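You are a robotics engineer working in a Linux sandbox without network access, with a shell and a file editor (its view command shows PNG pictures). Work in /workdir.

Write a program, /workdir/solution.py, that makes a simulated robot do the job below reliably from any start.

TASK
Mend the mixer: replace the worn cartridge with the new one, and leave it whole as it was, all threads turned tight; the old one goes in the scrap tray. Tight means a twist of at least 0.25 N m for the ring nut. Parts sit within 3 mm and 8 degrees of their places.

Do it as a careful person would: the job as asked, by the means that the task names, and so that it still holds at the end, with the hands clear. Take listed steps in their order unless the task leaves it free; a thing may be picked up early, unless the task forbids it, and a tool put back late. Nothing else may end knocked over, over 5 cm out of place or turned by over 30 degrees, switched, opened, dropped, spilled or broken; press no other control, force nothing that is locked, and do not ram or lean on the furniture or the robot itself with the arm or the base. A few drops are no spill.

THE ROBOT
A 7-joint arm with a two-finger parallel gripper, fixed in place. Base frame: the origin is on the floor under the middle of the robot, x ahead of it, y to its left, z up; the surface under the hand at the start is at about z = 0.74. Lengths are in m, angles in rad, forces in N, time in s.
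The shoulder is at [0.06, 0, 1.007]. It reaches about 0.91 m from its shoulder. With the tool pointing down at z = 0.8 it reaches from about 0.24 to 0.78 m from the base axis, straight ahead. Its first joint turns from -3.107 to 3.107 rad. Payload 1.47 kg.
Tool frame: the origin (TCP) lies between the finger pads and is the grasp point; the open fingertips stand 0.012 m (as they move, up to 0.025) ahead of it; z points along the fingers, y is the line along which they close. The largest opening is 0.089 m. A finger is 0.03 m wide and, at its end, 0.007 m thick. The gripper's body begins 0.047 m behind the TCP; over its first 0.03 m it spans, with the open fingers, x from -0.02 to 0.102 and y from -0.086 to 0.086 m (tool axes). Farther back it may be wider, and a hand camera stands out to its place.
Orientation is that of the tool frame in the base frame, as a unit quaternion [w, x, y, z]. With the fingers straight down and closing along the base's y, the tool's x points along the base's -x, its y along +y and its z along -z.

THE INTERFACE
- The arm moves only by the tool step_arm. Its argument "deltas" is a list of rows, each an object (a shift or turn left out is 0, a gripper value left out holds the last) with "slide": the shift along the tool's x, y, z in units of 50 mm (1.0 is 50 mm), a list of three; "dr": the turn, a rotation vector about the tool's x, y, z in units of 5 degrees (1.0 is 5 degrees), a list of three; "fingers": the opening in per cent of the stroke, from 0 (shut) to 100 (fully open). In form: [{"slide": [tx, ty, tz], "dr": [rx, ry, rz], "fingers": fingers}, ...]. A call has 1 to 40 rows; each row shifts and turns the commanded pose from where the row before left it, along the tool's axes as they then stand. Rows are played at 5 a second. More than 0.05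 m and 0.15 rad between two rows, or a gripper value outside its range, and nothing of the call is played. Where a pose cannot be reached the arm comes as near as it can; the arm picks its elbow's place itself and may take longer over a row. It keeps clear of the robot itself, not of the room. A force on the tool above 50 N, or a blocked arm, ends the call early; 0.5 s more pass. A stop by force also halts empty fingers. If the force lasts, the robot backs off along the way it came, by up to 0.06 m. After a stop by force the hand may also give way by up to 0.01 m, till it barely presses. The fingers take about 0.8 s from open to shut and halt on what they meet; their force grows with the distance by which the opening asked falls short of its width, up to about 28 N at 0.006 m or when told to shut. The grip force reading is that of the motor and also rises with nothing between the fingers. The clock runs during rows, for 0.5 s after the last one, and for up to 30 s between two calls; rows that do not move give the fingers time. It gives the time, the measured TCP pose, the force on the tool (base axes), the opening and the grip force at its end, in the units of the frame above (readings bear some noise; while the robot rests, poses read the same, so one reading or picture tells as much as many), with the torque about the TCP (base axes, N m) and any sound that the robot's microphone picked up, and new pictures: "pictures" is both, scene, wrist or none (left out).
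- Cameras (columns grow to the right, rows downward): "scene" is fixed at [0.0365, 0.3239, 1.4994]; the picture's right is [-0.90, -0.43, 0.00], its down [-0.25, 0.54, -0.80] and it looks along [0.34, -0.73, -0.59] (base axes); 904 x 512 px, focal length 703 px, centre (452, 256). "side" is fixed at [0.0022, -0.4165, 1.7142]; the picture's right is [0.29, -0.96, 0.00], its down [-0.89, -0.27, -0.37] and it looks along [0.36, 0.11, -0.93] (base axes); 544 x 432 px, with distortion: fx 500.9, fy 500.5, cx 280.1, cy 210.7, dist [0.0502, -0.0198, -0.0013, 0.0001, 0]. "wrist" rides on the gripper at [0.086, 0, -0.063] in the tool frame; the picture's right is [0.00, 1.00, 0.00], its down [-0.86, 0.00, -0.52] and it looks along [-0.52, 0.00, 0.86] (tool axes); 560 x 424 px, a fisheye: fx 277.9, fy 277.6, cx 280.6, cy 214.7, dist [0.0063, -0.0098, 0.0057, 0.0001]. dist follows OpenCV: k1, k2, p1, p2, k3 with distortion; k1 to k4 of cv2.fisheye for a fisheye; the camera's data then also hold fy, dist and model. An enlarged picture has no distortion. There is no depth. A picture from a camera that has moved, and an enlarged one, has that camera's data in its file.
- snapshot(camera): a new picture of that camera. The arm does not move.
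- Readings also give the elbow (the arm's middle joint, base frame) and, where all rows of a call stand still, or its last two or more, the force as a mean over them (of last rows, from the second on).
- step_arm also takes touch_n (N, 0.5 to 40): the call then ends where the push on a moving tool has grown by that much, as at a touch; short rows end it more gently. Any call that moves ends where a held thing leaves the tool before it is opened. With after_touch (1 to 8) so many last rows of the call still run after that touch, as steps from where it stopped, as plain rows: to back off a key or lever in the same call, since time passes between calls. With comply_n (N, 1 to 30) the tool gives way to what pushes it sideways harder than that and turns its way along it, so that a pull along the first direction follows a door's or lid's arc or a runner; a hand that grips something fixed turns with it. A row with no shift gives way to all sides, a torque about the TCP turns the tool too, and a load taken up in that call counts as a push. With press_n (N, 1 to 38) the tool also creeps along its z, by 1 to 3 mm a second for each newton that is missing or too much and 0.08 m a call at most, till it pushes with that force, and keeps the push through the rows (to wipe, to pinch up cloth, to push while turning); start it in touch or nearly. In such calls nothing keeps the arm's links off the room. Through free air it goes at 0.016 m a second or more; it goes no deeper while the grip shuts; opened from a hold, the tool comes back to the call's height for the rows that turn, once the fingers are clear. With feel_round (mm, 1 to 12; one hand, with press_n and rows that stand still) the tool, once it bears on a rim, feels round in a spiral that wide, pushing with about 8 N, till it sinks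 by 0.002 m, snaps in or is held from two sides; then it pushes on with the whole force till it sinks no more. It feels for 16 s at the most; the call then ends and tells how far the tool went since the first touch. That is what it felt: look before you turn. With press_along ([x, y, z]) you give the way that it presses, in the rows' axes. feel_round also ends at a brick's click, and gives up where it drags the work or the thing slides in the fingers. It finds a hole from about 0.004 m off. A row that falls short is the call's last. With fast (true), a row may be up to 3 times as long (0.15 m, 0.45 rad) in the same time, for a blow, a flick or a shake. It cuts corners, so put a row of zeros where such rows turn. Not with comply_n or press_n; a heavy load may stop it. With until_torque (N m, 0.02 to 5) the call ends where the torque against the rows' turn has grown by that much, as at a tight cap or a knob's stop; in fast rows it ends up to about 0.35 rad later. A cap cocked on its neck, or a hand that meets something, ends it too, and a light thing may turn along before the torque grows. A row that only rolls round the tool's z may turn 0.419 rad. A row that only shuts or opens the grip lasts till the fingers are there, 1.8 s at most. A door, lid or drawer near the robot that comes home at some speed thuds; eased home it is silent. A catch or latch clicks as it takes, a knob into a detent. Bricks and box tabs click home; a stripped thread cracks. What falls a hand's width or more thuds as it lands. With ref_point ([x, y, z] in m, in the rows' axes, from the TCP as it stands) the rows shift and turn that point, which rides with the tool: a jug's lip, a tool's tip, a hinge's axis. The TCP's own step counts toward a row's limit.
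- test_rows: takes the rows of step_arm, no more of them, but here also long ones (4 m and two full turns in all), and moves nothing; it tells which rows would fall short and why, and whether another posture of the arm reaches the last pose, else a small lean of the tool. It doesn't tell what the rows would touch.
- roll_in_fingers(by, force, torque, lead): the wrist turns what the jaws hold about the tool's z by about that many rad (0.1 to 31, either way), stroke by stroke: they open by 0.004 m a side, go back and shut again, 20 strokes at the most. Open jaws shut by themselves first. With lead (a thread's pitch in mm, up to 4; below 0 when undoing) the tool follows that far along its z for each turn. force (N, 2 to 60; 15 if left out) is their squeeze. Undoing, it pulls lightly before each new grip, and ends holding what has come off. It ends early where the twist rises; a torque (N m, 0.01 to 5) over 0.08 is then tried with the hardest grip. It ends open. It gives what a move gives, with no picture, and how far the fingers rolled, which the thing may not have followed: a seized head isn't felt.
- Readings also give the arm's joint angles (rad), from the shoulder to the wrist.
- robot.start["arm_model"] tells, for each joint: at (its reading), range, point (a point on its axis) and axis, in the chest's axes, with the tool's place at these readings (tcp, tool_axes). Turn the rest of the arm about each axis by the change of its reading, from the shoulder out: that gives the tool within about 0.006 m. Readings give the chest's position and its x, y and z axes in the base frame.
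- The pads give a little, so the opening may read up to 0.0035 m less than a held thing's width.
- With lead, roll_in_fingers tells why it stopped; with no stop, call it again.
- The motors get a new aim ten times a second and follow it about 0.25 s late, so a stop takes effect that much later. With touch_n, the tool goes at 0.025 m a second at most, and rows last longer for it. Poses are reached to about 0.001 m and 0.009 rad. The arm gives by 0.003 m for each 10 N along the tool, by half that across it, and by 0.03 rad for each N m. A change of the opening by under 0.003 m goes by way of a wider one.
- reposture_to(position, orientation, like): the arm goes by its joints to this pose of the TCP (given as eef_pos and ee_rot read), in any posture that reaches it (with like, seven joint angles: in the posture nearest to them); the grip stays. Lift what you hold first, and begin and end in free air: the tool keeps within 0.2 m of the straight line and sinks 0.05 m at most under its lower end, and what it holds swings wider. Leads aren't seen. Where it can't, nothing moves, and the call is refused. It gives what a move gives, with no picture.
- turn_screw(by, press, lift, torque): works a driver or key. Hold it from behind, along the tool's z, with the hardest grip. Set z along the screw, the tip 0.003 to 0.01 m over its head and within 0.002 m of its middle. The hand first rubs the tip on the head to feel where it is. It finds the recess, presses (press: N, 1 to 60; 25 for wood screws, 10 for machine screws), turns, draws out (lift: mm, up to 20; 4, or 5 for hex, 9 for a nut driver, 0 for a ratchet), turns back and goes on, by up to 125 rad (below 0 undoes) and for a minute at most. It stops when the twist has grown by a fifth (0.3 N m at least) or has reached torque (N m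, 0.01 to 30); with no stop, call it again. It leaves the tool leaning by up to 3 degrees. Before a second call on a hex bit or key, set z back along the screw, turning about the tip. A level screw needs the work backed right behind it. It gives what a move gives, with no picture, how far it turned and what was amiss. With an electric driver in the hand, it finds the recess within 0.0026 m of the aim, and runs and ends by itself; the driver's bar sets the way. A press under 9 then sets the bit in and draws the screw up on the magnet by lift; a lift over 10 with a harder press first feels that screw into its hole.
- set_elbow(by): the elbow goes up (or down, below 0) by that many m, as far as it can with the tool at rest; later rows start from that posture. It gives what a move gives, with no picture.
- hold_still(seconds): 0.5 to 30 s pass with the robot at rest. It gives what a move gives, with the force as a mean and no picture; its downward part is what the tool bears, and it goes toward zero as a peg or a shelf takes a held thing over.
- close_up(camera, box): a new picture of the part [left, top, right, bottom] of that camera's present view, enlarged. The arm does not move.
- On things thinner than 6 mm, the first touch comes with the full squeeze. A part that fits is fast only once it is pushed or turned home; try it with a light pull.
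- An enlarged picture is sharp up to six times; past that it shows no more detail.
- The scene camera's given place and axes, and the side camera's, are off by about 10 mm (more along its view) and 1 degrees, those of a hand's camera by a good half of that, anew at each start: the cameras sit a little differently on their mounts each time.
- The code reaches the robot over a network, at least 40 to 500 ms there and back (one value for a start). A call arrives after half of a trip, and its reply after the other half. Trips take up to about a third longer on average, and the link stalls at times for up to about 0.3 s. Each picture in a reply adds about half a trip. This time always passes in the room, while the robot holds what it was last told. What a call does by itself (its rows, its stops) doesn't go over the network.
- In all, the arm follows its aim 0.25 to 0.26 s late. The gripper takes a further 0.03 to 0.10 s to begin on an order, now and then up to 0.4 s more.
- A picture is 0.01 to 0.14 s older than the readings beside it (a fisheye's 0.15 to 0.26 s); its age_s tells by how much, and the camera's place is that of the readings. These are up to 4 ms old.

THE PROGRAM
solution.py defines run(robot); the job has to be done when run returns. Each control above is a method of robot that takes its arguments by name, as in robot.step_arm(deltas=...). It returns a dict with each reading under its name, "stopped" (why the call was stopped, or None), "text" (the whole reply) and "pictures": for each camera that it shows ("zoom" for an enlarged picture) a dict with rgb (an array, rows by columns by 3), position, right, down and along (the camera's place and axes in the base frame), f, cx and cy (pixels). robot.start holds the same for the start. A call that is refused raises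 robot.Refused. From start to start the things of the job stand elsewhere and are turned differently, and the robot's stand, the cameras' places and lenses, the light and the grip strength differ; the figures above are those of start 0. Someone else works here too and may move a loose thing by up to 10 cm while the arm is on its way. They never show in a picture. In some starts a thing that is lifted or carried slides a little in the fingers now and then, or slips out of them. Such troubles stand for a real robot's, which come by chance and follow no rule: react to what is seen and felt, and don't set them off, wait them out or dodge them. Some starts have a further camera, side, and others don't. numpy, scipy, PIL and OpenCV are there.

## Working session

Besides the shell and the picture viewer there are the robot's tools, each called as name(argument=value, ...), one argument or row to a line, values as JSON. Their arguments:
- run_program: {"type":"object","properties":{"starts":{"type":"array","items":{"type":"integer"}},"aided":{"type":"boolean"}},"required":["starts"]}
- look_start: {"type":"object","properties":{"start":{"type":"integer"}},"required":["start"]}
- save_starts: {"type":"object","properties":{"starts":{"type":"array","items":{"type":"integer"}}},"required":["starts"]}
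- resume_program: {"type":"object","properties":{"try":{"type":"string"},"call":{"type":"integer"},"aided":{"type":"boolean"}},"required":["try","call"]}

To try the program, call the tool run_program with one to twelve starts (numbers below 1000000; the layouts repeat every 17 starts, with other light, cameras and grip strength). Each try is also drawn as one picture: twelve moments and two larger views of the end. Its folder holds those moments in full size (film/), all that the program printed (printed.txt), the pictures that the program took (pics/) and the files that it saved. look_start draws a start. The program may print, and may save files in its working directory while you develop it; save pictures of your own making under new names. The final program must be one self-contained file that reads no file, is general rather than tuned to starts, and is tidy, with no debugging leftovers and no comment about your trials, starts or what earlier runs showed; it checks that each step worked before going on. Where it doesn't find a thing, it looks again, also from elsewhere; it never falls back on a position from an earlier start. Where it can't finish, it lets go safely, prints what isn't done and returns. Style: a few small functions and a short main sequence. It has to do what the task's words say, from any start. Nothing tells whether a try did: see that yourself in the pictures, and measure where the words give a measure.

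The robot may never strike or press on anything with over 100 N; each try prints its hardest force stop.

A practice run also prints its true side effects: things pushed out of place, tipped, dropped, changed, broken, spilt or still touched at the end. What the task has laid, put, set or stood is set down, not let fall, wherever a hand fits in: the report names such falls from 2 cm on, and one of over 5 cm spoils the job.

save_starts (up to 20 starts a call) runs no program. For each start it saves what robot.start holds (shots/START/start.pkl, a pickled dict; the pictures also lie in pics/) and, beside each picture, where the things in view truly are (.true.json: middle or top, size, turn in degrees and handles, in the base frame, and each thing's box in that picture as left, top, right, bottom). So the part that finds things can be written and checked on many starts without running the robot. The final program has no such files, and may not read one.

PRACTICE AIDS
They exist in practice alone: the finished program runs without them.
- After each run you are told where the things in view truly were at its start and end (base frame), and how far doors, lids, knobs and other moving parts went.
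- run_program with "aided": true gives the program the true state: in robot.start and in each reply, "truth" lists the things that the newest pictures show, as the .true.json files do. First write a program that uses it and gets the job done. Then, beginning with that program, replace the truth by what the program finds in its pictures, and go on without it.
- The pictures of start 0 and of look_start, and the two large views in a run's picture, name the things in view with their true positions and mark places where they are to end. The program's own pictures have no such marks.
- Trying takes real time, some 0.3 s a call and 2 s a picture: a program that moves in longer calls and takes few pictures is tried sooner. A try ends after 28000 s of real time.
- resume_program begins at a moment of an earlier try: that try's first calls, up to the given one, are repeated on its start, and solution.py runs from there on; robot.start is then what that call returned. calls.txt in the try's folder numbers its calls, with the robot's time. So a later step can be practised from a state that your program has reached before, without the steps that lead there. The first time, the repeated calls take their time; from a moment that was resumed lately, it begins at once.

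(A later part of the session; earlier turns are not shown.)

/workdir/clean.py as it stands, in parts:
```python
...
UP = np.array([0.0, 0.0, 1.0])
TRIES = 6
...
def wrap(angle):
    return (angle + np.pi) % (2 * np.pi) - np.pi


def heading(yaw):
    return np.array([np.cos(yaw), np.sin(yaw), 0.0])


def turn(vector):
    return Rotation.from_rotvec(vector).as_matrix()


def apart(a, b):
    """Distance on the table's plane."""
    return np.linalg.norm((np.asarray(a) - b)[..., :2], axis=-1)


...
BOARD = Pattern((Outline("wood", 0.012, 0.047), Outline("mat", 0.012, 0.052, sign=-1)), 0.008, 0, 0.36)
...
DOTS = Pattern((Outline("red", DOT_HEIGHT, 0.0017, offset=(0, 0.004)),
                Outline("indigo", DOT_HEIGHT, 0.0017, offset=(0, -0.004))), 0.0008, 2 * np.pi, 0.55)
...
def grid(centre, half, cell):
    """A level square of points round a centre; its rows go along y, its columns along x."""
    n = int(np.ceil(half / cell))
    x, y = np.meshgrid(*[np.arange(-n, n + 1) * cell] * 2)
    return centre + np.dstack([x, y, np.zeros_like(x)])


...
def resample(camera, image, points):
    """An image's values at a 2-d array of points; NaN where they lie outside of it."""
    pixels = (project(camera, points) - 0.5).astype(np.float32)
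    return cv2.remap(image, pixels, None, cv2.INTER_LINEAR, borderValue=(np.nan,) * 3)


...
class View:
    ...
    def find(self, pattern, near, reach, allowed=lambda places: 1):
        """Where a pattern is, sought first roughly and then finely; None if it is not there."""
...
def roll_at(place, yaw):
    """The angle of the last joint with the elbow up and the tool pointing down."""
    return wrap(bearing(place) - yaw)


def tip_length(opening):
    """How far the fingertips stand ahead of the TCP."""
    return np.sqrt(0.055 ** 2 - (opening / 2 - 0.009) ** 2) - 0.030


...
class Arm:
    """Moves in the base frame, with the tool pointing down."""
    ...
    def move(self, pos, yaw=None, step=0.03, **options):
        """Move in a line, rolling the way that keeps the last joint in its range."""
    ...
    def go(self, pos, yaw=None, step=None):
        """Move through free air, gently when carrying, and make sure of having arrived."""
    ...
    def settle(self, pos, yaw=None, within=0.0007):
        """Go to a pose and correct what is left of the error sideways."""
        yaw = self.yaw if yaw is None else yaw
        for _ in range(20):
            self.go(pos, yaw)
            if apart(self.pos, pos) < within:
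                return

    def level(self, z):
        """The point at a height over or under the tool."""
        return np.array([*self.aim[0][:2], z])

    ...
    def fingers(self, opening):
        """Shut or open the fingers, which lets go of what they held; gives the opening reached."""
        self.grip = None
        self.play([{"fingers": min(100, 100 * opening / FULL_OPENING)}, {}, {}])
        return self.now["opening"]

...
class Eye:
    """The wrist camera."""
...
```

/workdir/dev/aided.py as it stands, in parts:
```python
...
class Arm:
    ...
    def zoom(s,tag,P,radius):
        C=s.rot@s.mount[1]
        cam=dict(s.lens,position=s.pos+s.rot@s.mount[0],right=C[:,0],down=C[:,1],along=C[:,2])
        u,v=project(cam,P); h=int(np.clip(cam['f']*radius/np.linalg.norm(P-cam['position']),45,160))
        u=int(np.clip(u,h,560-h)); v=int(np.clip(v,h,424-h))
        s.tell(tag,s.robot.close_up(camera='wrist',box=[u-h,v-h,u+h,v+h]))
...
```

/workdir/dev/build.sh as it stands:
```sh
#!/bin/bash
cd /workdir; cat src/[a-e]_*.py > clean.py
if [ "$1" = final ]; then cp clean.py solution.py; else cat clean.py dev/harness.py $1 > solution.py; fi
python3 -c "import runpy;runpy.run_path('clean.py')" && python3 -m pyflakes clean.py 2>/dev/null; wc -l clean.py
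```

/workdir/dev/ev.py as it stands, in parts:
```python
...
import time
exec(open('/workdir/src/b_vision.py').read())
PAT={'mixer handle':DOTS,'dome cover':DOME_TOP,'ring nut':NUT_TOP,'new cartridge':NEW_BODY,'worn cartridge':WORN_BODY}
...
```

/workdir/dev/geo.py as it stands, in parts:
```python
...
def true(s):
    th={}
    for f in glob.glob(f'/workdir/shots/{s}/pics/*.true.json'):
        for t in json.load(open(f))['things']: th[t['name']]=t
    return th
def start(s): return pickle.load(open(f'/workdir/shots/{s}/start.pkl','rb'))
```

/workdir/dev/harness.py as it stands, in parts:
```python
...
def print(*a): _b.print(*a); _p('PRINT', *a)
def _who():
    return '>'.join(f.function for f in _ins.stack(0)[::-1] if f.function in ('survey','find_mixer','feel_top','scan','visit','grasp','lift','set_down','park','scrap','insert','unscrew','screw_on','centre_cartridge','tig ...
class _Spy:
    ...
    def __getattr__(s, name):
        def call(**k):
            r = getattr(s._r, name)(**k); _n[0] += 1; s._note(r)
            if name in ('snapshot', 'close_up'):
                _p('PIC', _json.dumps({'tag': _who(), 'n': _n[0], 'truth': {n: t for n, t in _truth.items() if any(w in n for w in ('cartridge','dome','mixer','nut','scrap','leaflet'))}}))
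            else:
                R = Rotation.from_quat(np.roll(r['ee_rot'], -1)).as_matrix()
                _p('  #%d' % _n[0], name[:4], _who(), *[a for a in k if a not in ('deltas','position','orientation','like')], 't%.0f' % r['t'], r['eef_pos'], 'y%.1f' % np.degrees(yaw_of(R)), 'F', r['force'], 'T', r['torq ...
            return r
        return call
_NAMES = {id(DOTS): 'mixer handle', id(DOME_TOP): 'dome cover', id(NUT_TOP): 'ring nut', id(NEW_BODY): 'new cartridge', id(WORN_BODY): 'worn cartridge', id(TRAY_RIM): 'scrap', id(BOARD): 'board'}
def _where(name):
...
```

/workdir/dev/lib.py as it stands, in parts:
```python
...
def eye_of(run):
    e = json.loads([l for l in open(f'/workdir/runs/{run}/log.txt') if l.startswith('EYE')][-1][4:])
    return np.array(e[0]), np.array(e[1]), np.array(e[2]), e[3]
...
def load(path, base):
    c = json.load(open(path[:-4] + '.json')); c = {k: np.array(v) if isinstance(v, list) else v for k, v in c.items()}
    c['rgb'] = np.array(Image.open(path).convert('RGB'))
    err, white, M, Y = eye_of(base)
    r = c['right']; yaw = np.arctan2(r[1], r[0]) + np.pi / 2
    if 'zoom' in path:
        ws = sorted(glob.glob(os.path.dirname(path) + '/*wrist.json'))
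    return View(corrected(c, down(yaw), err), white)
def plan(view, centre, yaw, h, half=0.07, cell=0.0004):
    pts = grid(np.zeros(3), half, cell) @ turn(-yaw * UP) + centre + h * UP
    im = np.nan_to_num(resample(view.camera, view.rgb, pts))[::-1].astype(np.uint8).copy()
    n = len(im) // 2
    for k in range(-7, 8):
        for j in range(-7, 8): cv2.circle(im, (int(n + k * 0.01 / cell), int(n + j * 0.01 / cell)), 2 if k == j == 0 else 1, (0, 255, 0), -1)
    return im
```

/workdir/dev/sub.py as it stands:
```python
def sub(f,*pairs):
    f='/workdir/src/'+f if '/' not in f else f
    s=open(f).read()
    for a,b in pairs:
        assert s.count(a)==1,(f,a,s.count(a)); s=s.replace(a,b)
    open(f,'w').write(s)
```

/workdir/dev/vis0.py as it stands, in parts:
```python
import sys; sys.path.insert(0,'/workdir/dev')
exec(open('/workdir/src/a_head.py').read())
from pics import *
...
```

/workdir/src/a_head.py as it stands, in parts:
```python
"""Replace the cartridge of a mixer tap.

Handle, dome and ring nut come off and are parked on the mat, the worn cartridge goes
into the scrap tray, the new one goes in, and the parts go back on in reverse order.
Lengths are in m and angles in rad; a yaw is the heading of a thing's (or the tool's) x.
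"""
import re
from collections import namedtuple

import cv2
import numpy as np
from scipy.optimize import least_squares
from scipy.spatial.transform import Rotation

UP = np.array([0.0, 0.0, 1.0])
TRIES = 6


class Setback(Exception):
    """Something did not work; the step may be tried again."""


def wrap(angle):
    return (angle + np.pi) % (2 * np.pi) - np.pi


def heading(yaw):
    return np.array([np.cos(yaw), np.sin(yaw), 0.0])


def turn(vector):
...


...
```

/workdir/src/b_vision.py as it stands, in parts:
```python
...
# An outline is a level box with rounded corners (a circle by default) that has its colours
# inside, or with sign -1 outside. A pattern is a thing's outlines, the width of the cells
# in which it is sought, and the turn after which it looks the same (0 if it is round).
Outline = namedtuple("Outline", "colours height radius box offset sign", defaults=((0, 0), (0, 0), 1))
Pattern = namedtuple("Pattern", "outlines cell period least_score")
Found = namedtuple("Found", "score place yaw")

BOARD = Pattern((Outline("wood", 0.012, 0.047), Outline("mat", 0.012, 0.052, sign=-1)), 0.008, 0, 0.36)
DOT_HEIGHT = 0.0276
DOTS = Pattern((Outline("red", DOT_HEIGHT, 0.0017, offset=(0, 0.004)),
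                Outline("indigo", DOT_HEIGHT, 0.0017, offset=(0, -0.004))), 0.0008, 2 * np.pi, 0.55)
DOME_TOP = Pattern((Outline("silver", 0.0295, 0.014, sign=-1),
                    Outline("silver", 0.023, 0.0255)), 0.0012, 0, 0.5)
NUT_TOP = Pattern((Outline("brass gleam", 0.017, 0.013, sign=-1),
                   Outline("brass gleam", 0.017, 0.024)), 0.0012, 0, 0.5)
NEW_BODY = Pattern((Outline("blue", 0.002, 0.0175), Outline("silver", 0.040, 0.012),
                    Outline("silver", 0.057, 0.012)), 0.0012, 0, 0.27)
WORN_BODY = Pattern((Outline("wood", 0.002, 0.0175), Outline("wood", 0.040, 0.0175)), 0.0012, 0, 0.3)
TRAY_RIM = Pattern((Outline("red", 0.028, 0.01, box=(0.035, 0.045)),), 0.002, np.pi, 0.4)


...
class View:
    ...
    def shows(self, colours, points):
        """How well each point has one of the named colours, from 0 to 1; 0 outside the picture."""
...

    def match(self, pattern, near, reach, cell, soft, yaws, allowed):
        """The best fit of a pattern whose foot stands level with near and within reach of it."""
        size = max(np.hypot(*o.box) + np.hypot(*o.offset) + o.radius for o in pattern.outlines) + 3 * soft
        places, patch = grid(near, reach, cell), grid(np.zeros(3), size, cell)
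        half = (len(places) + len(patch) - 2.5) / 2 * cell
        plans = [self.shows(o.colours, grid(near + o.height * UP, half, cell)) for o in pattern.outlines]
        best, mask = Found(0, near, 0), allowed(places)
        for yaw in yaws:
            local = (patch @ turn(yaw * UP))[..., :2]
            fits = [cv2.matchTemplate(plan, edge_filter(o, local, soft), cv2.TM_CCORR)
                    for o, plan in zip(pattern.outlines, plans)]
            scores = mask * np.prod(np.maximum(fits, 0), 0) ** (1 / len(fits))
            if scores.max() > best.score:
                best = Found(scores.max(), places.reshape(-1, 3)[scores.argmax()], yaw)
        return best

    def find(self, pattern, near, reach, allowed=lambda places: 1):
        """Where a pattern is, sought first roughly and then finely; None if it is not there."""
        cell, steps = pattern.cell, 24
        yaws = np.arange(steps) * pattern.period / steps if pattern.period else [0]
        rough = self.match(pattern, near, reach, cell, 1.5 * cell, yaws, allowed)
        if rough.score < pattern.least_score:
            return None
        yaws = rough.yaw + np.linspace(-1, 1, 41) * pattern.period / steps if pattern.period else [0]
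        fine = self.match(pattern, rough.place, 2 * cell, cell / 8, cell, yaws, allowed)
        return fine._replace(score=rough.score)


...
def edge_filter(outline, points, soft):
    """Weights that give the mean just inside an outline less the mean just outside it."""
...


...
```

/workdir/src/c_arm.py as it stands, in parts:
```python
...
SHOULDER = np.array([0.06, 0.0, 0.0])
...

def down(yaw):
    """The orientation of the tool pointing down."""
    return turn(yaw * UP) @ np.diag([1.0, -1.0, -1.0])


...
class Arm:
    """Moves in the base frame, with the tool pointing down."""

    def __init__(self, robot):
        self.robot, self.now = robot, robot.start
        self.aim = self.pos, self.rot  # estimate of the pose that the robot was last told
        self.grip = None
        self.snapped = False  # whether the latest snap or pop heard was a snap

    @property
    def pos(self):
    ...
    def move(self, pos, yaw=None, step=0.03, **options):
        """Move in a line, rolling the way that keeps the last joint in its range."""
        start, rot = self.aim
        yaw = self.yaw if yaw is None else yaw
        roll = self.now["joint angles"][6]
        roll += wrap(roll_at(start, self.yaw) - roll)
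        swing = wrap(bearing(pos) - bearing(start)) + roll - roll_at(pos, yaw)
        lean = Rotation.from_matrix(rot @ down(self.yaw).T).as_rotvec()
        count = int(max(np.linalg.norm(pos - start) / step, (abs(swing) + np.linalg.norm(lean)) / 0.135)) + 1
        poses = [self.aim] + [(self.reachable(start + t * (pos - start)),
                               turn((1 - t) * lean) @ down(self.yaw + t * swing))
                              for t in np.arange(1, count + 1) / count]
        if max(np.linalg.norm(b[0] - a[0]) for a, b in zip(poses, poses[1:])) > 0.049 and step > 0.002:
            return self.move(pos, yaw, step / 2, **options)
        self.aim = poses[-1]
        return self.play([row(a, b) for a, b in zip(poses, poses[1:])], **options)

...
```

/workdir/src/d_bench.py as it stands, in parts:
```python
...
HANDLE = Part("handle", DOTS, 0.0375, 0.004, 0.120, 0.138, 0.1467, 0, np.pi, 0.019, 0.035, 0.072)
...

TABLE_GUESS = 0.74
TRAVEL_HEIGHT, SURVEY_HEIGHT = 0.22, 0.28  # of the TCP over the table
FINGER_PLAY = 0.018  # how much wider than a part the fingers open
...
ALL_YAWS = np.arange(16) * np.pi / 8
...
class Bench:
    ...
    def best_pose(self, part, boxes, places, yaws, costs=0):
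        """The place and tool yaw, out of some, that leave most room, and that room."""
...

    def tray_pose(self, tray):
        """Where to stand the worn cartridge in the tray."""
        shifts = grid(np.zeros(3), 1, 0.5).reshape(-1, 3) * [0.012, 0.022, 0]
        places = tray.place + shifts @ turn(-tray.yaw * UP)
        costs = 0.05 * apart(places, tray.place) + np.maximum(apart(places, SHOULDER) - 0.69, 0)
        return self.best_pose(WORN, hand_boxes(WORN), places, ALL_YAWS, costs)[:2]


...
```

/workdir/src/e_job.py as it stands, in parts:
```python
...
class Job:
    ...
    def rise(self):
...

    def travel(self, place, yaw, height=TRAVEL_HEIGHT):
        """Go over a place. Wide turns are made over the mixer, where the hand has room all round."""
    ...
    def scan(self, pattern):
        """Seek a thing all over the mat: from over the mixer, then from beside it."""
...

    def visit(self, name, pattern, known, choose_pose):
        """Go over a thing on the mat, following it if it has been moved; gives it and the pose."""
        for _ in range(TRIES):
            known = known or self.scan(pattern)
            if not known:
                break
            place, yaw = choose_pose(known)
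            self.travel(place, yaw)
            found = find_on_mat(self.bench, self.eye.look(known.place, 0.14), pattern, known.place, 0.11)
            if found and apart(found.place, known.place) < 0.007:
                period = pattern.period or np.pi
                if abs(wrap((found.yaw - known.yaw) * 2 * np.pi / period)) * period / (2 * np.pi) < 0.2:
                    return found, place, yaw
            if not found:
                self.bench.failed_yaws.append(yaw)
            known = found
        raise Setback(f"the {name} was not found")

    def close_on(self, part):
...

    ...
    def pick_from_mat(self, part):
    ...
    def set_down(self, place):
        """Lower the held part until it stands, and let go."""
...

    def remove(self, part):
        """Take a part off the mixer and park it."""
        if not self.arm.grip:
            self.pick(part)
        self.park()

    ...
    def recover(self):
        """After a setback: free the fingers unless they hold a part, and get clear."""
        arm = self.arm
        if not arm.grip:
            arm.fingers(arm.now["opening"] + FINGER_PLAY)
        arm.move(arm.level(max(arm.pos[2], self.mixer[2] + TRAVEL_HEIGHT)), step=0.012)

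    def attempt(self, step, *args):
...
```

View /workdir/m.png

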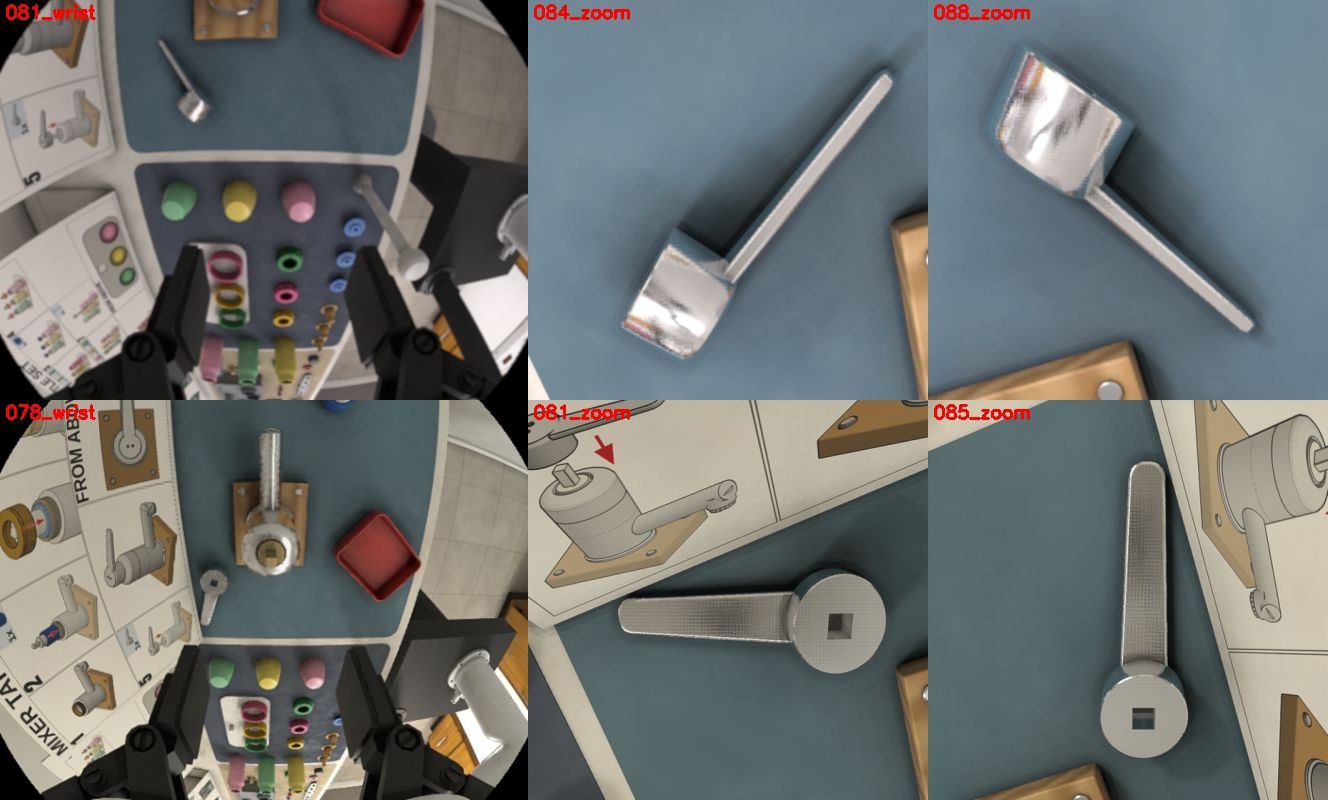

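```bash
cd /workdir && dev/build.sh final && cat > /tmp/t1.py <<'E'
exec(open('/workdir/dev/lib.py').read())
for run,base in (('036_start241','033_start241'),('038_start219','024_start219')):
    print(open(f'runs/{run}/printed.txt').read()[:600])
    t=eval([l for l in open(f'runs/{run}/printed.txt') if l.startswith('{')][0])
    yaw=np.radians(t['yaw']); c=np.array(t['centre']); hub=c-0.036*heading(yaw); hub[2]=0.74
    ims=[]
    for p in sorted(glob.glob(f'runs/{run}/pics/*zoom.png')):
        v=load(p,base)
        ims.append(plan(v,hub+0.03*heading(yaw),yaw,0.025 if '241' in run else 0.029,0.07,0.0004)[...,::-1])
        for d,h in ((0.012,0.029),(0.03,0.006),(0.05,0.006),(0.07,0.006),(-0.035,0)):
            print(d,resample(v.camera,v.tones,grid(hub+d*heading(yaw)+h*UP,0.002,0.001)).mean((0,1)))
    cv2.imwrite(f'/tmp/{run}.png',np.hstack(ims))
cv2.imwrite('m.png',np.hstack([cv2.imread(f'/tmp/{r}.png') for r in ('036_start241','038_start219')]))
E
python3 /tmp/t1.py
```

```text
977 clean.py
grip 6.3 0.0377
[0.205  0.5456 0.8524] stopped in row 11: the held thing left the tool; the commanded pose is now the measured one
{'name': 'mixer handle', 'centre': [0.266, 0.65, 0.754], 'size': [0.11, 0.038, 0.035], 'yaw': 40.0, 'tilt': 90, 'foot_top_z': [0.727, 0.78], 'n': 8}

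0.012 [ 0.0211  0.015  -0.0533]
0.03 [-0.2164  0.0594 -1.3891]
0.05 [-0.2557  0.0526 -0.8192]
0.07 [-0.2757  0.0578 -0.5082]
-0.035 [-0.2938  0.0595 -0.3544]
0.012 [-0.0099  0.0176 -0.1134]
0.03 [-0.2193  0.0604 -1.4613]
0.05 [-0.2612  0.0552 -0.8579]
0.07 [-0.2845  0.0598 -0.5438]
-0.035 [-0.2941  0.0612 -0.3567]
{'name': 'mixer handle', 'centre': [0.253, 0.572, 0.753], 'size': [0.11, 0.038, 0.035], 'yaw': 162.0, 'tilt': 175, 'foot_top_z': [0.731, 0.775], 'n': 5}

0.012 [-0.0266  0.0122 -0.177 ]
0.03 [ 0.0022  0.0096 -0.2938]
0.05 [-0.0042  0.0111 -0.4827]
0.07 [ 0.0049  0.0141 -0.1876]
-0.035 [-0.2879  0.062  -0.6786]
0.012 [-0.0355  0.0111 -0.004 ]
0.03 [-0.0051  0.0086 -0.1837]
0.05 [-0.0006  0.0098 -0.3259]
0.07 [ 0.0079  0.012  -0.4519]
-0.035 [-0.2939  0.0612 -0.6651]
```

View /workdir/m.png

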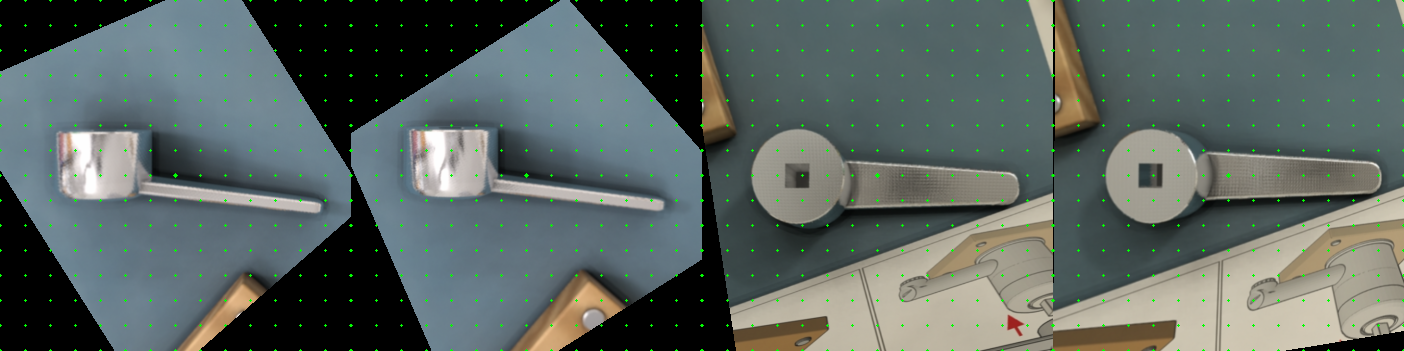

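```bash
cd /workdir && cat > dev/x_tip.py <<'E'

def _run(robot):
    robot.start['pictures'] = robot.snapshot(camera='wrist')['pictures']
    arm = Arm(robot); eye = Eye(arm)
    def state():
        robot.snapshot(camera='wrist'); t = _truth['mixer handle']; print(t['centre'], t['yaw'], t['tilt']); return np.array(t['centre']), np.radians(t['yaw']), t['tilt']
    arm.fingers(0); arm.go(arm.level(0.96)); robot.snapshot(camera='scene')
    c, y, tilt = state()
    if tilt < 30: return
    hub = c - 0.036 * heading(y); hub[2] = 0.74
    toward = heading(y + np.pi / 2) * SIGN
    if tilt < 130: width = 0.0266; hub = hub + 0.004 * toward
    else: width = 0.0375
    yaw = y if abs(roll_at(hub, y)) < 1.6 else y + np.pi
    pivot = hub + toward * width / 2
    def at(angle, gap=0):
        return pivot + turn(angle * np.cross(UP, toward)) @ (-toward * (width + gap) + (0.022 + 0.006 * angle) * UP) + tip_length(0) * UP - 0.007 * toward
    arm.go(at(0, 0.007) + 0.12 * UP, yaw); arm.settle(at(0, 0.007) + 0.03 * UP); arm.go(at(0, 0.007), step=0.005)
    for a in np.linspace(0, 1.2, 9):
        arm.move(at(a, -0.002), step=0.002); print('%.2f' % a, arm.now['force'], arm.now.get('heard')); state()
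    arm.go(arm.level(0.95)); state()
SIGN = 1
E
dev/build.sh dev/x_tip.py; head -3 runs/036_start241/calls.txt; sed -n '70,76p' runs/036_start241/calls.txt
```

```text
977 clean.py
1 4.0 s step_arm
2 5.0 s step_arm
3 5.2 s snapshot
70 131.9 s step_arm
71 132.1 s close_up
```

```bash
cd /workdir && tail -22 runs/036_start241/calls.txt; grep -n "left the tool\|slipped" runs/033_start241/log.txt runs/036_start241/log.txt | cut -c1-200
```

```text
50 90.4 s step_arm
51 91.4 s step_arm
52 93.3 s step_arm
53 95.0 s step_arm
54 96.8 s step_arm
55 98.7 s step_arm
56 111.4 s step_arm
57 112.3 s step_arm
58 112.5 s snapshot
59 114.0 s step_arm
60 116.8 s step_arm
61 119.5 s step_arm
62 121.3 s step_arm
63 123.1 s step_arm
64 123.4 s snapshot
65 123.7 s snapshot
66 126.5 s step_arm
67 127.5 s step_arm
68 127.7 s close_up
69 131.0 s step_arm
70 131.9 s step_arm
71 132.1 s close_up
runs/033_start241/log.txt:85:  #59 step park>set_down t116 [0.2051, 0.5458, 0.8502] y-0.2 F [-0.1, -0.4, -1.0] T 0.01 o 0.0001 j -0.061 1.295  stopped in row 11: the held thing left the tool; the comm
runs/033_start241/log.txt:86:PRINT Setback: the handle slipped out of the fingers
runs/036_start241/log.txt:4:  #3 step  t117 [0.205, 0.5456, 0.8524] y-0.2 F [0.4, -0.8, -1.7] T 0.0 o 0.0344 j -0.061 1.295 thud stopped in row 11: the held thing left the tool; the commanded pose is
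runs/036_start241/log.txt:5:PRINT [0.205  0.5456 0.8524] stopped in row 11: the held thing left the tool; the commanded pose is now the measured one
```

resume_program(
  try="036_start241",
  call=71,
  aided=true,
)

```text
start 241: the program ran to its end; ended at 138 s after 5 calls; force stops 0; side effects: none; picture: runs/042_start241/film.png
truly, at the start (base frame, m): new cartridge middle [0.554, 0.483, 0.777], turned 91.0 degrees; dome cover middle [0.365, 0.585, 0.843], turned 0.0 degrees; mixer handle middle [0.401, 0.585, 0.878], turned 0.0 degrees; scrap top [0.36, 0.434, 0.744], turned -20.0 degrees; carrier handle middle [0.127, 0.415, 0.828], turned 0.0 degrees; scrap tray middle [0.36, 0.434, 0.754], turned -20.0 degrees
truly, at the end (base frame, m): new cartridge middle [0.554, 0.483, 0.777], turned 91.0 degrees; dome cover middle [0.365, 0.585, 0.843], turned 0.0 degrees; mixer handle middle [0.243, 0.548, 0.758], turned 0.0 degrees; worn cartridge middle [0.365, 0.585, 0.84], turned 0.0 degrees; scrap top [0.36, 0.434, 0.744], turned -20.0 degrees; tap leaflet middle [0.385, 0.859, 0.873], turned 1.0 degrees; green hood middle [0.105, 0.67, 0.763], turned 0.0 degrees; yellow hood middle [0.105, 0.585, 0.763], turned 0.0 degrees; scrap tray middle [0.36, 0.434, 0.754], turned -20.0 degrees; pink hood middle [0.105, 0.505, 0.763], turned 0.0 degrees; carrier handle middle [0.127, 0.415, 0.828], turned 0.0 degrees; vent insert middle [0.057, 0.415, 0.749], turned 0.0 degrees; green collar middle [-0.01, 0.51, 0.749], turned 0.0 degrees; vent insert middle [-0.009, 0.415, 0.749], turned 0.0 degrees
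[0.243, 0.548, 0.758] 0.0 0
```

```bash
cd /workdir && cat > dev/x_tip.py <<'E'

def _run(robot):
    robot.start['pictures'] = robot.snapshot(camera='wrist')['pictures']
    arm = Arm(robot); eye = Eye(arm)
    def state():
        robot.snapshot(camera='wrist'); t = _truth['mixer handle']; return np.array(t['centre']), np.radians(t['yaw']), t['tilt']
    arm.fingers(0); arm.go(arm.level(0.9)); robot.snapshot(camera='scene')
    for SIGN in (-1, 1, 1, 1, -1, -1):
        c, y, tilt = state(); print('STATE', c, np.degrees(y), tilt)
        hub = c - 0.036 * heading(y); hub[2] = 0.74
        toward = heading(y + np.pi / 2) * SIGN
        if 50 < tilt < 130: width = 0.0266; hub = hub + 0.004 * toward * (1 if SIGN != last else -1)
        else: width = 0.0375
        last = SIGN if tilt < 50 else -SIGN
        yaw = y if abs(roll_at(hub, y)) < 1.9 else y + np.pi
        pivot = hub + toward * width / 2
        s0 = 0.022 if width < 0.03 else 0.016
        def at(angle, gap=0):
            return pivot + turn(angle * np.cross(UP, toward)) @ (-toward * (width + gap) + (s0 + 0.005 * angle) * UP) + tip_length(0) * UP - 0.007 * toward
        arm.go(at(0, 0.007) + 0.08 * UP, yaw); arm.settle(at(0, 0.007) + 0.03 * UP); arm.go(at(0, 0.007), step=0.005)
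        out = []
        for a in np.linspace(0, 1.25, 8):
            arm.move(at(a, -0.002), step=0.002); out.append((round(a, 2), state()[2], round(float(np.linalg.norm(arm.now['force'])))))
        print(out)
        arm.go(arm.level(0.88))
    print(state())
E
dev/build.sh dev/x_tip.py
```

```text
977 clean.py
```

resume_program(
  try="036_start241",
  call=71,
  aided=true,
)

```text
start 241: the program ran to its end; ended at 275 s after 133 calls; force stops 0; side effects: bb handle tipped; bb handle on the floor; bb handle was pushed out of place; bb handle was dropped, not set down; picture: runs/043_start241/film.png
truly, at the start (base frame, m): new cartridge middle [0.554, 0.483, 0.777], turned 91.0 degrees; dome cover middle [0.365, 0.585, 0.843], turned 0.0 degrees; mixer handle middle [0.401, 0.585, 0.878], turned 0.0 degrees; scrap top [0.36, 0.434, 0.744], turned -20.0 degrees; carrier handle middle [0.127, 0.415, 0.828], turned 0.0 degrees; scrap tray middle [0.36, 0.434, 0.754], turned -20.0 degrees
truly, at the end (base frame, m): new cartridge middle [0.554, 0.483, 0.777], turned 91.0 degrees; dome cover middle [0.365, 0.585, 0.843], turned 0.0 degrees; mixer handle middle [0.199, 0.489, 0.758], turned -15.0 degrees; worn cartridge middle [0.365, 0.585, 0.84], turned 0.0 degrees; scrap top [0.36, 0.434, 0.744], turned -20.0 degrees; pink hood middle [0.105, 0.505, 0.763], turned 0.0 degrees; yellow hood middle [0.105, 0.585, 0.763], turned 0.0 degrees; vent insert middle [0.057, 0.415, 0.749], turned 0.0 degrees; green collar middle [-0.01, 0.51, 0.749], turned 0.0 degrees; vent insert middle [-0.009, 0.415, 0.749], turned 0.0 degrees; green hood middle [0.105, 0.67, 0.763], turned 0.0 degrees; scrap tray middle [0.36, 0.434, 0.754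], turned -20.0 degrees; vent insert middle [-0.075, 0.415, 0.749], turned 0.0 degrees; pink collar middle [-0.095, 0.51, 0.749], turned 0.0 degrees; bottle carrier middle [-0.095, 0.633, 0.753], turned 0.0 degrees; bottle teat middle [-0.164, 0.415, 0.758], turned 0.0 degrees
STATE [0.243 0.548 0.758] 0.0 0
[(np.float64(0.0), 0, 1), (np.float64(0.18), 0, 1), (np.float64(0.36), 0, 0), (np.float64(0.54), 0, 1), (np.float64(0.71), 0, 1), (np.float64(0.89), 0, 1), (np.float64(1.07), 0, 1), (np.float64(1.25), 0, 0)]
STATE [0.198 0.485 0.758] -14.999999999999998 0
[(np.float64(0.0), 0, 2), (np.float64(0.18), 0, 1), (np.float64(0.36), 0, 1), (np.float64(0.54), 0, 1), (np.float64(0.71), 0, 1), (np.float64(0.89), 0, 1), (np.float64(1.07), 0, 2), (np.float64(1.25), 0, 1)]
STATE [0.199 0.49  0.758] -16.0 0
[(np.float64(0.0), 0, 3), (np.float64(0.18), 0, 1), (np.float64(0.36), 0, 1), (np.float64(0.54), 0, 1), (np.float64(0.71), 0, 1), (np.float64(0.89), 0, 1), (np.float64(1.07), 0, 1), (np.float64(1.25), 0, 1)]
STATE [0.201 0.495 0.758] -16.0 0
[(np.float64(0.0), 0, 4), (np.float64(0.18), 0, 0), (np.float64(0.36), 0, 1), (np.float64(0.54), 0, 1), (np.float64(0.71), 0, 0), (np.float64(0.89), 0, 1), (np.float64(1.07), 0, 1), (np.float64(1.25), 0, 1)]
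STATE [0.202 0.499 0.758] -17.0 0
[(np.float64(0.0), 0, 4), (np.float64(0.18), 0, 1), (np.float64(0.36), 0, 0), (np.float64(0.54), 0, 0), (np.float64(0.71), 0, 1), (np.float64(0.89), 0, 2), (np.float64(1.07), 0, 1), (np.float64(1.25), 0, 1)]
STATE [0.201 0.494 0.758] -16.0 0
[(np.float64(0.0), 0, 3), (np.float64(0.18), 0, 1), (np.float64(0.36), 0, 1), (np.float64(0.54), 0, 0), (np.float64(0.71), 0, 1), (np.float64(0.89), 0, 1), (np.float64(1.07), 0, 1), (np.float64(1.25), 0, 1)]
(array([0.199, 0.489, 0.758]), np.float64(-0.2617993877991494), 0)
```

```bash
cd /workdir && cat > /tmp/lay.py <<'E'
import json,glob,numpy as np
for s in range(17):
    T={}
    for f in glob.glob(f'/workdir/shots/{s}/pics/*.true.json'):
        d=json.load(open(f)); d=d if isinstance(d,list) else d.get('things',d)
        for t in d: T[t['name']]=t
    m=np.array(T['dome cover']['centre']) if 'dome cover' in T else None
    h=T['mixer handle']; y=np.radians(h['yaw']); m=np.array(h['centre'])[:2]-0.036*np.array([np.cos(y),np.sin(y)])
    R=np.array([[np.cos(y),np.sin(y)],[-np.sin(y),np.cos(y)]])
    print(s,m.round(3),h['yaw'],*[(n[:5],(R@(np.array(T[n]['centre'])[:2]-m)).round(3).tolist()) for n in ('new cartridge','scrap tray','carrier handle') if n in T])
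E
python3 /tmp/lay.py; python3 - <<'E'
import pickle
s=pickle.load(open('/workdir/shots/0/start.pkl','rb'))
for j in s['arm_model']['joints'] if 'joints' in s['arm_model'] else s['arm_model']: print(j)
E
```

```text
0 [ 0.435 -0.265] -90.0 ('new c', [0.011, -0.187]) ('carri', [-0.238, -0.17])
1 [0.465 0.485] 0.0 ('new c', [0.194, -0.154]) ('carri', [-0.238, -0.17])
2 [ 0.435 -0.265] -90.0 ('new c', [-0.015, -0.133]) ('scrap', [0.098, -0.112]) ('carri', [-0.238, -0.17])
3 [0.365 0.585] 0.0 ('new c', [0.189, -0.102]) ('scrap', [-0.005, -0.151]) ('carri', [-0.238, -0.17])
4 [0.365 0.485] 0.0 ('new c', [-0.124, -0.11]) ('carri', [-0.238, -0.17])
5 [0.315 0.535] 0.0 ('new c', [0.109, -0.181]) ('scrap', [0.128, -0.02]) ('carri', [-0.238, -0.17])
6 [ 0.435 -0.415] -90.0 ('new c', [-0.061, -0.175])
7 [ 0.435 -0.365] -90.0 ('new c', [0.164, -0.135]) ('carri', [-0.238, -0.17])
8 [0.415 0.535] 0.0 ('new c', [-0.05, -0.097]) ('scrap', [0.131, -0.102]) ('carri', [-0.238, -0.17])
9 [ 0.435 -0.415] -90.0 ('new c', [0.126, -0.202]) ('carri', [-0.238, -0.17])
10 [0.415 0.485] 0.0 ('new c', [0.012, -0.076])
11 [ 0.435 -0.465] -90.0 ('new c', [-0.104, -0.114]) ('scrap', [0.09, -0.14]) ('carri', [-0.238, -0.17])
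12 [ 0.435 -0.315] -90.0 ('new c', [0.058, -0.189])
13 [0.265 0.585] 0.0 ('new c', [0.193, -0.144])
14 [ 0.435 -0.415] -90.0 ('new c', [0.114, -0.037]) ('scrap', [-0.069, -0.136]) ('carri', [-0.238, -0.17])
15 [0.365 0.485] 0.0 ('new c', [0.167, -0.075]) ('scrap', [-0.039, -0.153]) ('carri', [-0.238, -0.17])
16 [ 0.435 -0.465] -90.0 ('new c', [0.137, -0.115]) ('scrap', [-0.03, -0.148]) ('carri', [-0.238, -0.17])
at
range
point
axis
slides
tcp
tool_axes
```

View /workdir/runs/043_start241/film.png

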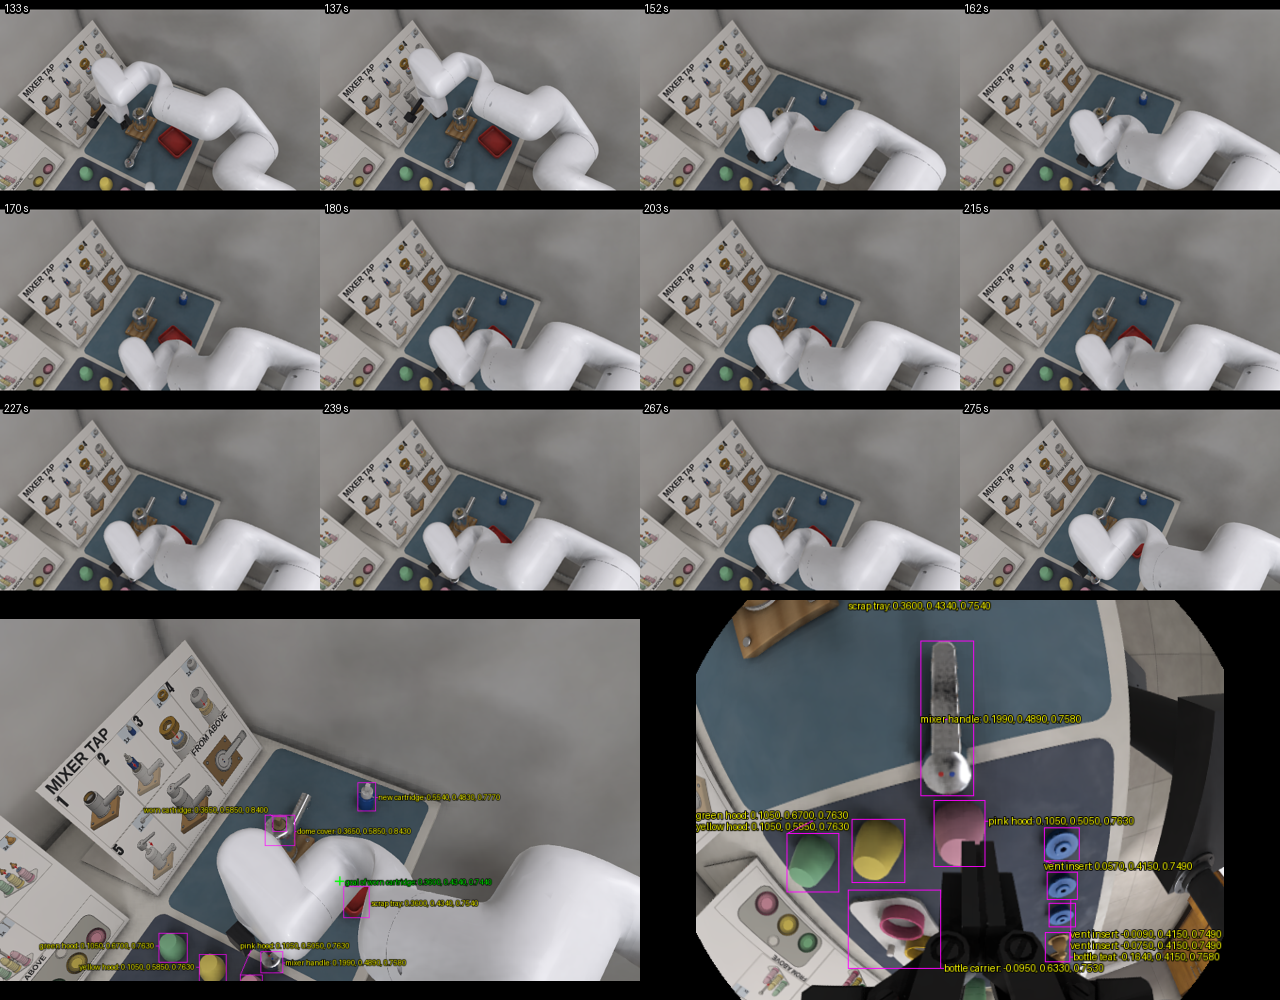

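```bash
cd /workdir && cp -r src src_ctx4 && cat dev/sub.py && cat > /tmp/e1.py <<'E'
exec(open('/workdir/dev/sub.py').read())
sub('b_vision.py',
('''# inside, or with sign -1 outside. A pattern is a thing's outlines, the width of the cells
# in which it is sought, and the turn after which it looks the same (0 if it is round).
''','''# inside, or with sign -1 outside. A pattern has a thing's outlines in each of its postures, the width
# of the cells in which it is sought, and the turn after which it looks the same (0 if it is round).
'''),
('''Pattern = namedtuple("Pattern", "outlines cell period least_score")''','''Pattern = namedtuple("Pattern", "postures cell period least_score yaw_steps", defaults=(24,))'''),
('''BOARD = Pattern((Outline("wood", 0.012, 0.047), Outline("mat", 0.012, 0.052, sign=-1)), 0.008, 0, 0.36)''',
 '''BOARD = Pattern([[Outline("wood", 0.012, 0.047), Outline("mat", 0.012, 0.052, sign=-1)]], 0.008, 0, 0.36)'''),
('''DOTS = Pattern((Outline("red", DOT_HEIGHT, 0.0017, offset=(0, 0.004)),
                Outline("indigo", DOT_HEIGHT, 0.0017, offset=(0, -0.004))), 0.0008, 2 * np.pi, 0.55)
DOME_TOP = Pattern((Outline("silver", 0.0295, 0.014, sign=-1),
                    Outline("silver", 0.023, 0.0255)), 0.0012, 0, 0.5)
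NUT_TOP = Pattern((Outline("brass gleam", 0.017, 0.013, sign=-1),
                   Outline("brass gleam", 0.017, 0.024)), 0.0012, 0, 0.5)
NEW_BODY = Pattern((Outline("blue", 0.002, 0.0175), Outline("silver", 0.040, 0.012),
                    Outline("silver", 0.057, 0.012)), 0.0012, 0, 0.27)
WORN_BODY = Pattern((Outline("wood", 0.002, 0.0175), Outline("wood", 0.040, 0.0175)), 0.0012, 0, 0.3)
TRAY_RIM = Pattern((Outline("red", 0.028, 0.01, box=(0.035, 0.045)),), 0.002, np.pi, 0.4)
''','''DOTS = Pattern([[Outline("red", DOT_HEIGHT, 0.0017, offset=(0, 0.004)),
                 Outline("indigo", DOT_HEIGHT, 0.0017, offset=(0, -0.004))]], 0.0008, 2 * np.pi, 0.55)
DOME_TOP = Pattern([[Outline("silver", 0.0295, 0.014, sign=-1),
                     Outline("silver", 0.023, 0.0255)]], 0.0012, 0, 0.5)
NUT_TOP = Pattern([[Outline("brass gleam", 0.017, 0.013, sign=-1),
                    Outline("brass gleam", 0.017, 0.024)]], 0.0012, 0, 0.5)
NEW_BODY = Pattern([[Outline("blue", 0.002, 0.0175), Outline("silver", 0.040, 0.012),
                     Outline("silver", 0.057, 0.012)]], 0.0012, 0, 0.27)
WORN_BODY = Pattern([[Outline("wood", 0.002, 0.0175), Outline("wood", 0.040, 0.0175)]], 0.0012, 0, 0.3)
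TRAY_RIM = Pattern([[Outline("red", 0.028, 0.01, box=(0.035, 0.045))]], 0.002, np.pi, 0.4)
ON_ITS_SIDE = [[Outline("silver", 0.030, 0.003, box=(0.0105, 0.013), offset=(0.014, 0)),  # its top along x
                Outline("silver", 0.020, 0.0025, box=(0, 0.03), offset=(0.021, side))] for side in (0.054, -0.054)]
UPSIDE_DOWN = [[Outline("silver", 0.029, 0.0185),
                Outline("silver", 0.005, 0.008, box=(0, 0.026), offset=(0, 0.055))]]
HUB_AND_LEVER = Pattern(ON_ITS_SIDE + UPSIDE_DOWN, 0.0015, 2 * np.pi, 0.4, yaw_steps=90)
'''),
('''        size = max(np.hypot(*o.box) + np.hypot(*o.offset) + o.radius for o in pattern.outlines) + 3 * soft
''','''        outlines = sum(pattern.postures, [])
        size = max(np.hypot(*o.box) + np.hypot(*o.offset) + o.radius for o in outlines) + 3 * soft
'''),
('''        plans = [self.shows(o.colours, grid(near + o.height * UP, half, cell)) for o in pattern.outlines]
''','''        plans = {o: self.shows(o.colours, grid(near + o.height * UP, half, cell)) for o in outlines}
'''),
('''        for yaw in yaws:
            local = (patch @ turn(yaw * UP))[..., :2]
            fits = [cv2.matchTemplate(plan, edge_filter(o, local, soft), cv2.TM_CCORR)
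                    for o, plan in zip(pattern.outlines, plans)]
''','''        for posture, yaw in product(pattern.postures, yaws):
            local = (patch @ turn(yaw * UP))[..., :2]
            fits = [cv2.matchTemplate(plans[o], edge_filter(o, local, soft), cv2.TM_CCORR) for o in posture]
'''),
('cell, steps = pattern.cell, 24','cell, steps = pattern.cell, pattern.yaw_steps'))
sub('a_head.py',('from collections import namedtuple\n','from collections import namedtuple\nfrom itertools import product\n'))
E
python3 /tmp/e1.py; grep -n "Part = \|lying\[" src/*.py | head -3
```

```text
def sub(f,*pairs):
    f='/workdir/src/'+f if '/' not in f else f
    s=open(f).read()
    for a,b in pairs:
        assert s.count(a)==1,(f,a,s.count(a)); s=s.replace(a,b)
    open(f,'w').write(s)
src/d_bench.py:7:Part = namedtuple("Part", "name pattern width hold seat rim top probe flats radius height lever")
src/d_bench.py:222:    bench.lying[NEW] = best_find(bench, views, NEW_BODY)
src/e_job.py:87:        bench.lying[part] = known
```

```bash
cd /workdir && cat > /tmp/e2.py <<'E'
exec(open('/workdir/dev/sub.py').read())
sub('c_arm.py',
('''def down(yaw):
    """The orientation of the tool pointing down."""
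    return turn(yaw * UP) @ np.diag([1.0, -1.0, -1.0])
''','''def down(yaw, lean=0.0):
    """The orientation of the tool pointing down, or leaning so that its camera side rises."""
    return turn(yaw * UP) @ turn([0, -lean, 0]) @ np.diag([1.0, -1.0, -1.0])
'''),
('''    """Moves in the base frame, with the tool pointing down."""
''','''    """Moves in the base frame, with the tool pointing down unless a lean is set."""
'''),
('''        self.grip = None
        self.snapped''','''        self.grip, self.lean = None, 0.0
        self.snapped'''),
('''        lean = Rotation.from_matrix(rot @ down(self.yaw).T).as_rotvec()
        count = int(max(np.linalg.norm(pos - start) / step, (abs(swing) + np.linalg.norm(lean)) / 0.135)) + 1
''','''        tilt = Rotation.from_matrix(rot @ down(self.yaw, self.lean).T).as_rotvec()
        count = int(max(np.linalg.norm(pos - start) / step, (abs(swing) + np.linalg.norm(tilt)) / 0.135)) + 1
'''),
('turn((1 - t) * lean) @ down(self.yaw + t * swing))','turn((1 - t) * tilt) @ down(self.yaw + t * swing, self.lean))'))
sub('d_bench.py',
('''
TABLE_GUESS''','''TOPPLED = HANDLE._replace(name="toppled handle", pattern=HUB_AND_LEVER, hold=0.012, lever=0)

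TABLE_GUESS'''),
('''    def tray_pose(self, tray):''','''    def turning_pose(self):
        """A spot with room for the hand to lean toward the robot, and then far away from it."""
        boxes = [(0, -0.015, (0.05, 0.09)), (0.02, 0.075, (0.075, 0.04)),
                 (0.045, -0.07, (0.07, 0.08)), (0.09, -0.15, (0.15, 0.055))]
        yaws = [yaw for yaw in ALL_YAWS if abs(roll_at(self.mixer, yaw)) > 1.2]
        costs = np.maximum(apart(self.spots, SHOULDER) - 0.5, 0) / 10
        return self.best_pose(TOPPLED, boxes, self.spots, yaws, costs)[:2]

    def tray_pose(self, tray):'''))
sub('e_job.py',
('''    def visit(self, name''','''    def seek(self, pattern):
        """Scan for a thing. A handle whose dots don't show has toppled, and is turned until they do."""
        for _ in range(TRIES):
            found = self.scan(pattern)
            if found or pattern is not DOTS:
                return found
            self.turn_over()

    def visit(self, name'''),
('known = known or self.scan(pattern)','known = known or self.seek(pattern)'),
('''    def remove(self, part):''','''    def turn_over(self):
        """Lay the toppled handle on a free spot, and give it a quarter turn about its lever there."""
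        arm, bench = self.arm, self.bench
        bench.lying[TOPPLED] = None
        self.pick_from_mat(TOPPLED)
        del bench.lying[TOPPLED]
        place, yaw = bench.turning_pose()
        self.travel(place, yaw - arm.grip.yaw)
        self.set_down(place)
        self.travel(place, yaw)
        arm.lean = -0.52
        grip = place + 0.0185 * UP - tip_length(TOPPLED.width) * down(yaw, arm.lean)[:, 2]
        arm.settle(grip + 0.04 * UP)
        arm.move(grip, step=0.004, touch_n=7)
        self.close_on(TOPPLED)
        arm.go(grip + 0.02 * UP, step=0.004)
        arm.lean = 0.8
        arm.go(grip + 0.005 * UP, step=0.004)
        arm.move(place + 0.03 * UP, step=0.001, touch_n=4)
        arm.fingers(TOPPLED.width + FINGER_PLAY)
        arm.go(arm.pos - 0.035 * heading(yaw) + 0.003 * UP, step=0.004)
        arm.lean = 0
        self.rise()

    def remove(self, part):'''),
('''            arm.fingers(arm.now["opening"] + FINGER_PLAY)
''','''            arm.fingers(arm.now["opening"] + FINGER_PLAY)
        arm.lean = 0
'''))
sub('/workdir/dev/harness.py',("id(BOARD): 'board'","id(BOARD): 'board', id(HUB_AND_LEVER): 'toppled'"),("'survey','find_mixer'","'turn_over','survey','find_mixer'"),("r['joint angles'][2], r['joint angles'][6],","*(r['joint angles'] if 'turn_over' in _who() else (r['joint angles'][2], r['joint angles'][6])),"))
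E
python3 /tmp/e2.py; dev/build.sh final; cat > /tmp/t2.py <<'E'
exec(open('/workdir/dev/lib.py').read())
import time,pickle,re
def truth(run):
    t=eval([l for l in open(f'runs/{run}/printed.txt') if l.startswith('{')][0]); yaw=np.radians(t['yaw']); c=np.array(t['centre']); hub=c-0.036*heading(yaw); hub[2]=0.74; return hub,yaw
for run,base in (('036_start241','033_start241'),('038_start219','024_start219')):
    hub,yaw=truth(run); M=eye_of(base)[2]
    for p in sorted(glob.glob(f'runs/{run}/pics/*zoom.png')+glob.glob(f'runs/{run}/pics/*wrist.png')):
        v=load(p,base); t=time.time()
        out=[]
        for post in HUB_AND_LEVER.postures:
            f=v.find(HUB_AND_LEVER._replace(postures=[post],least_score=0.01),hub,0.03)
            out.append(f and '%.2f %s %.0f'%(f.score,(((f.place-hub)@turn(yaw*UP))[:2]*1000).round(1),np.degrees(wrap(f.yaw-yaw))))
        print(p[-13:],out,'%.1fs'%(time.time()-t))
E
python3 /tmp/t2.py
```

```text
1025 clean.py
073_wrist.png [None, None, None] 1.3s
081_wrist.png ['0.72 [ 2.7 20.7] -101', '0.35 [ -5.1 -18. ] 77', '0.36 [ 2.  10.6] -102'] 35.1s
/084_zoom.png ['0.74 [ 1.7 18.4] -98', '0.36 [ -0.7 -20.7] 80', '0.40 [ 3.1 -0.1] -98'] 34.4s
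/088_zoom.png ['0.74 [ 3.7 19. ] -98', '0.38 [ -2.1 -20. ] 80', '0.38 [3.2 0.9] -98'] 32.6s
074_wrist.png ['0.39 [-6.9  9.6] -84', '0.43 [ -6.8 -10.5] 85', '0.64 [-1.9 -0.8] -91'] 37.6s
078_wrist.png ['0.40 [-4.8 11.2] -86', '0.43 [ -5.1 -11.5] 85', '0.64 [-2.1 -0.3] -91'] 35.3s
/081_zoom.png ['0.46 [-3.1 10.8] -88', '0.51 [ -3.4 -13.9] 86', '0.77 [-1.7 -0.3] -90'] 34.8s
/085_zoom.png ['0.49 [-1.5 12.5] -88', '0.50 [ -1.7 -13. ] 87', '0.76 [-0.9 -0.3] -91'] 35.9s
```

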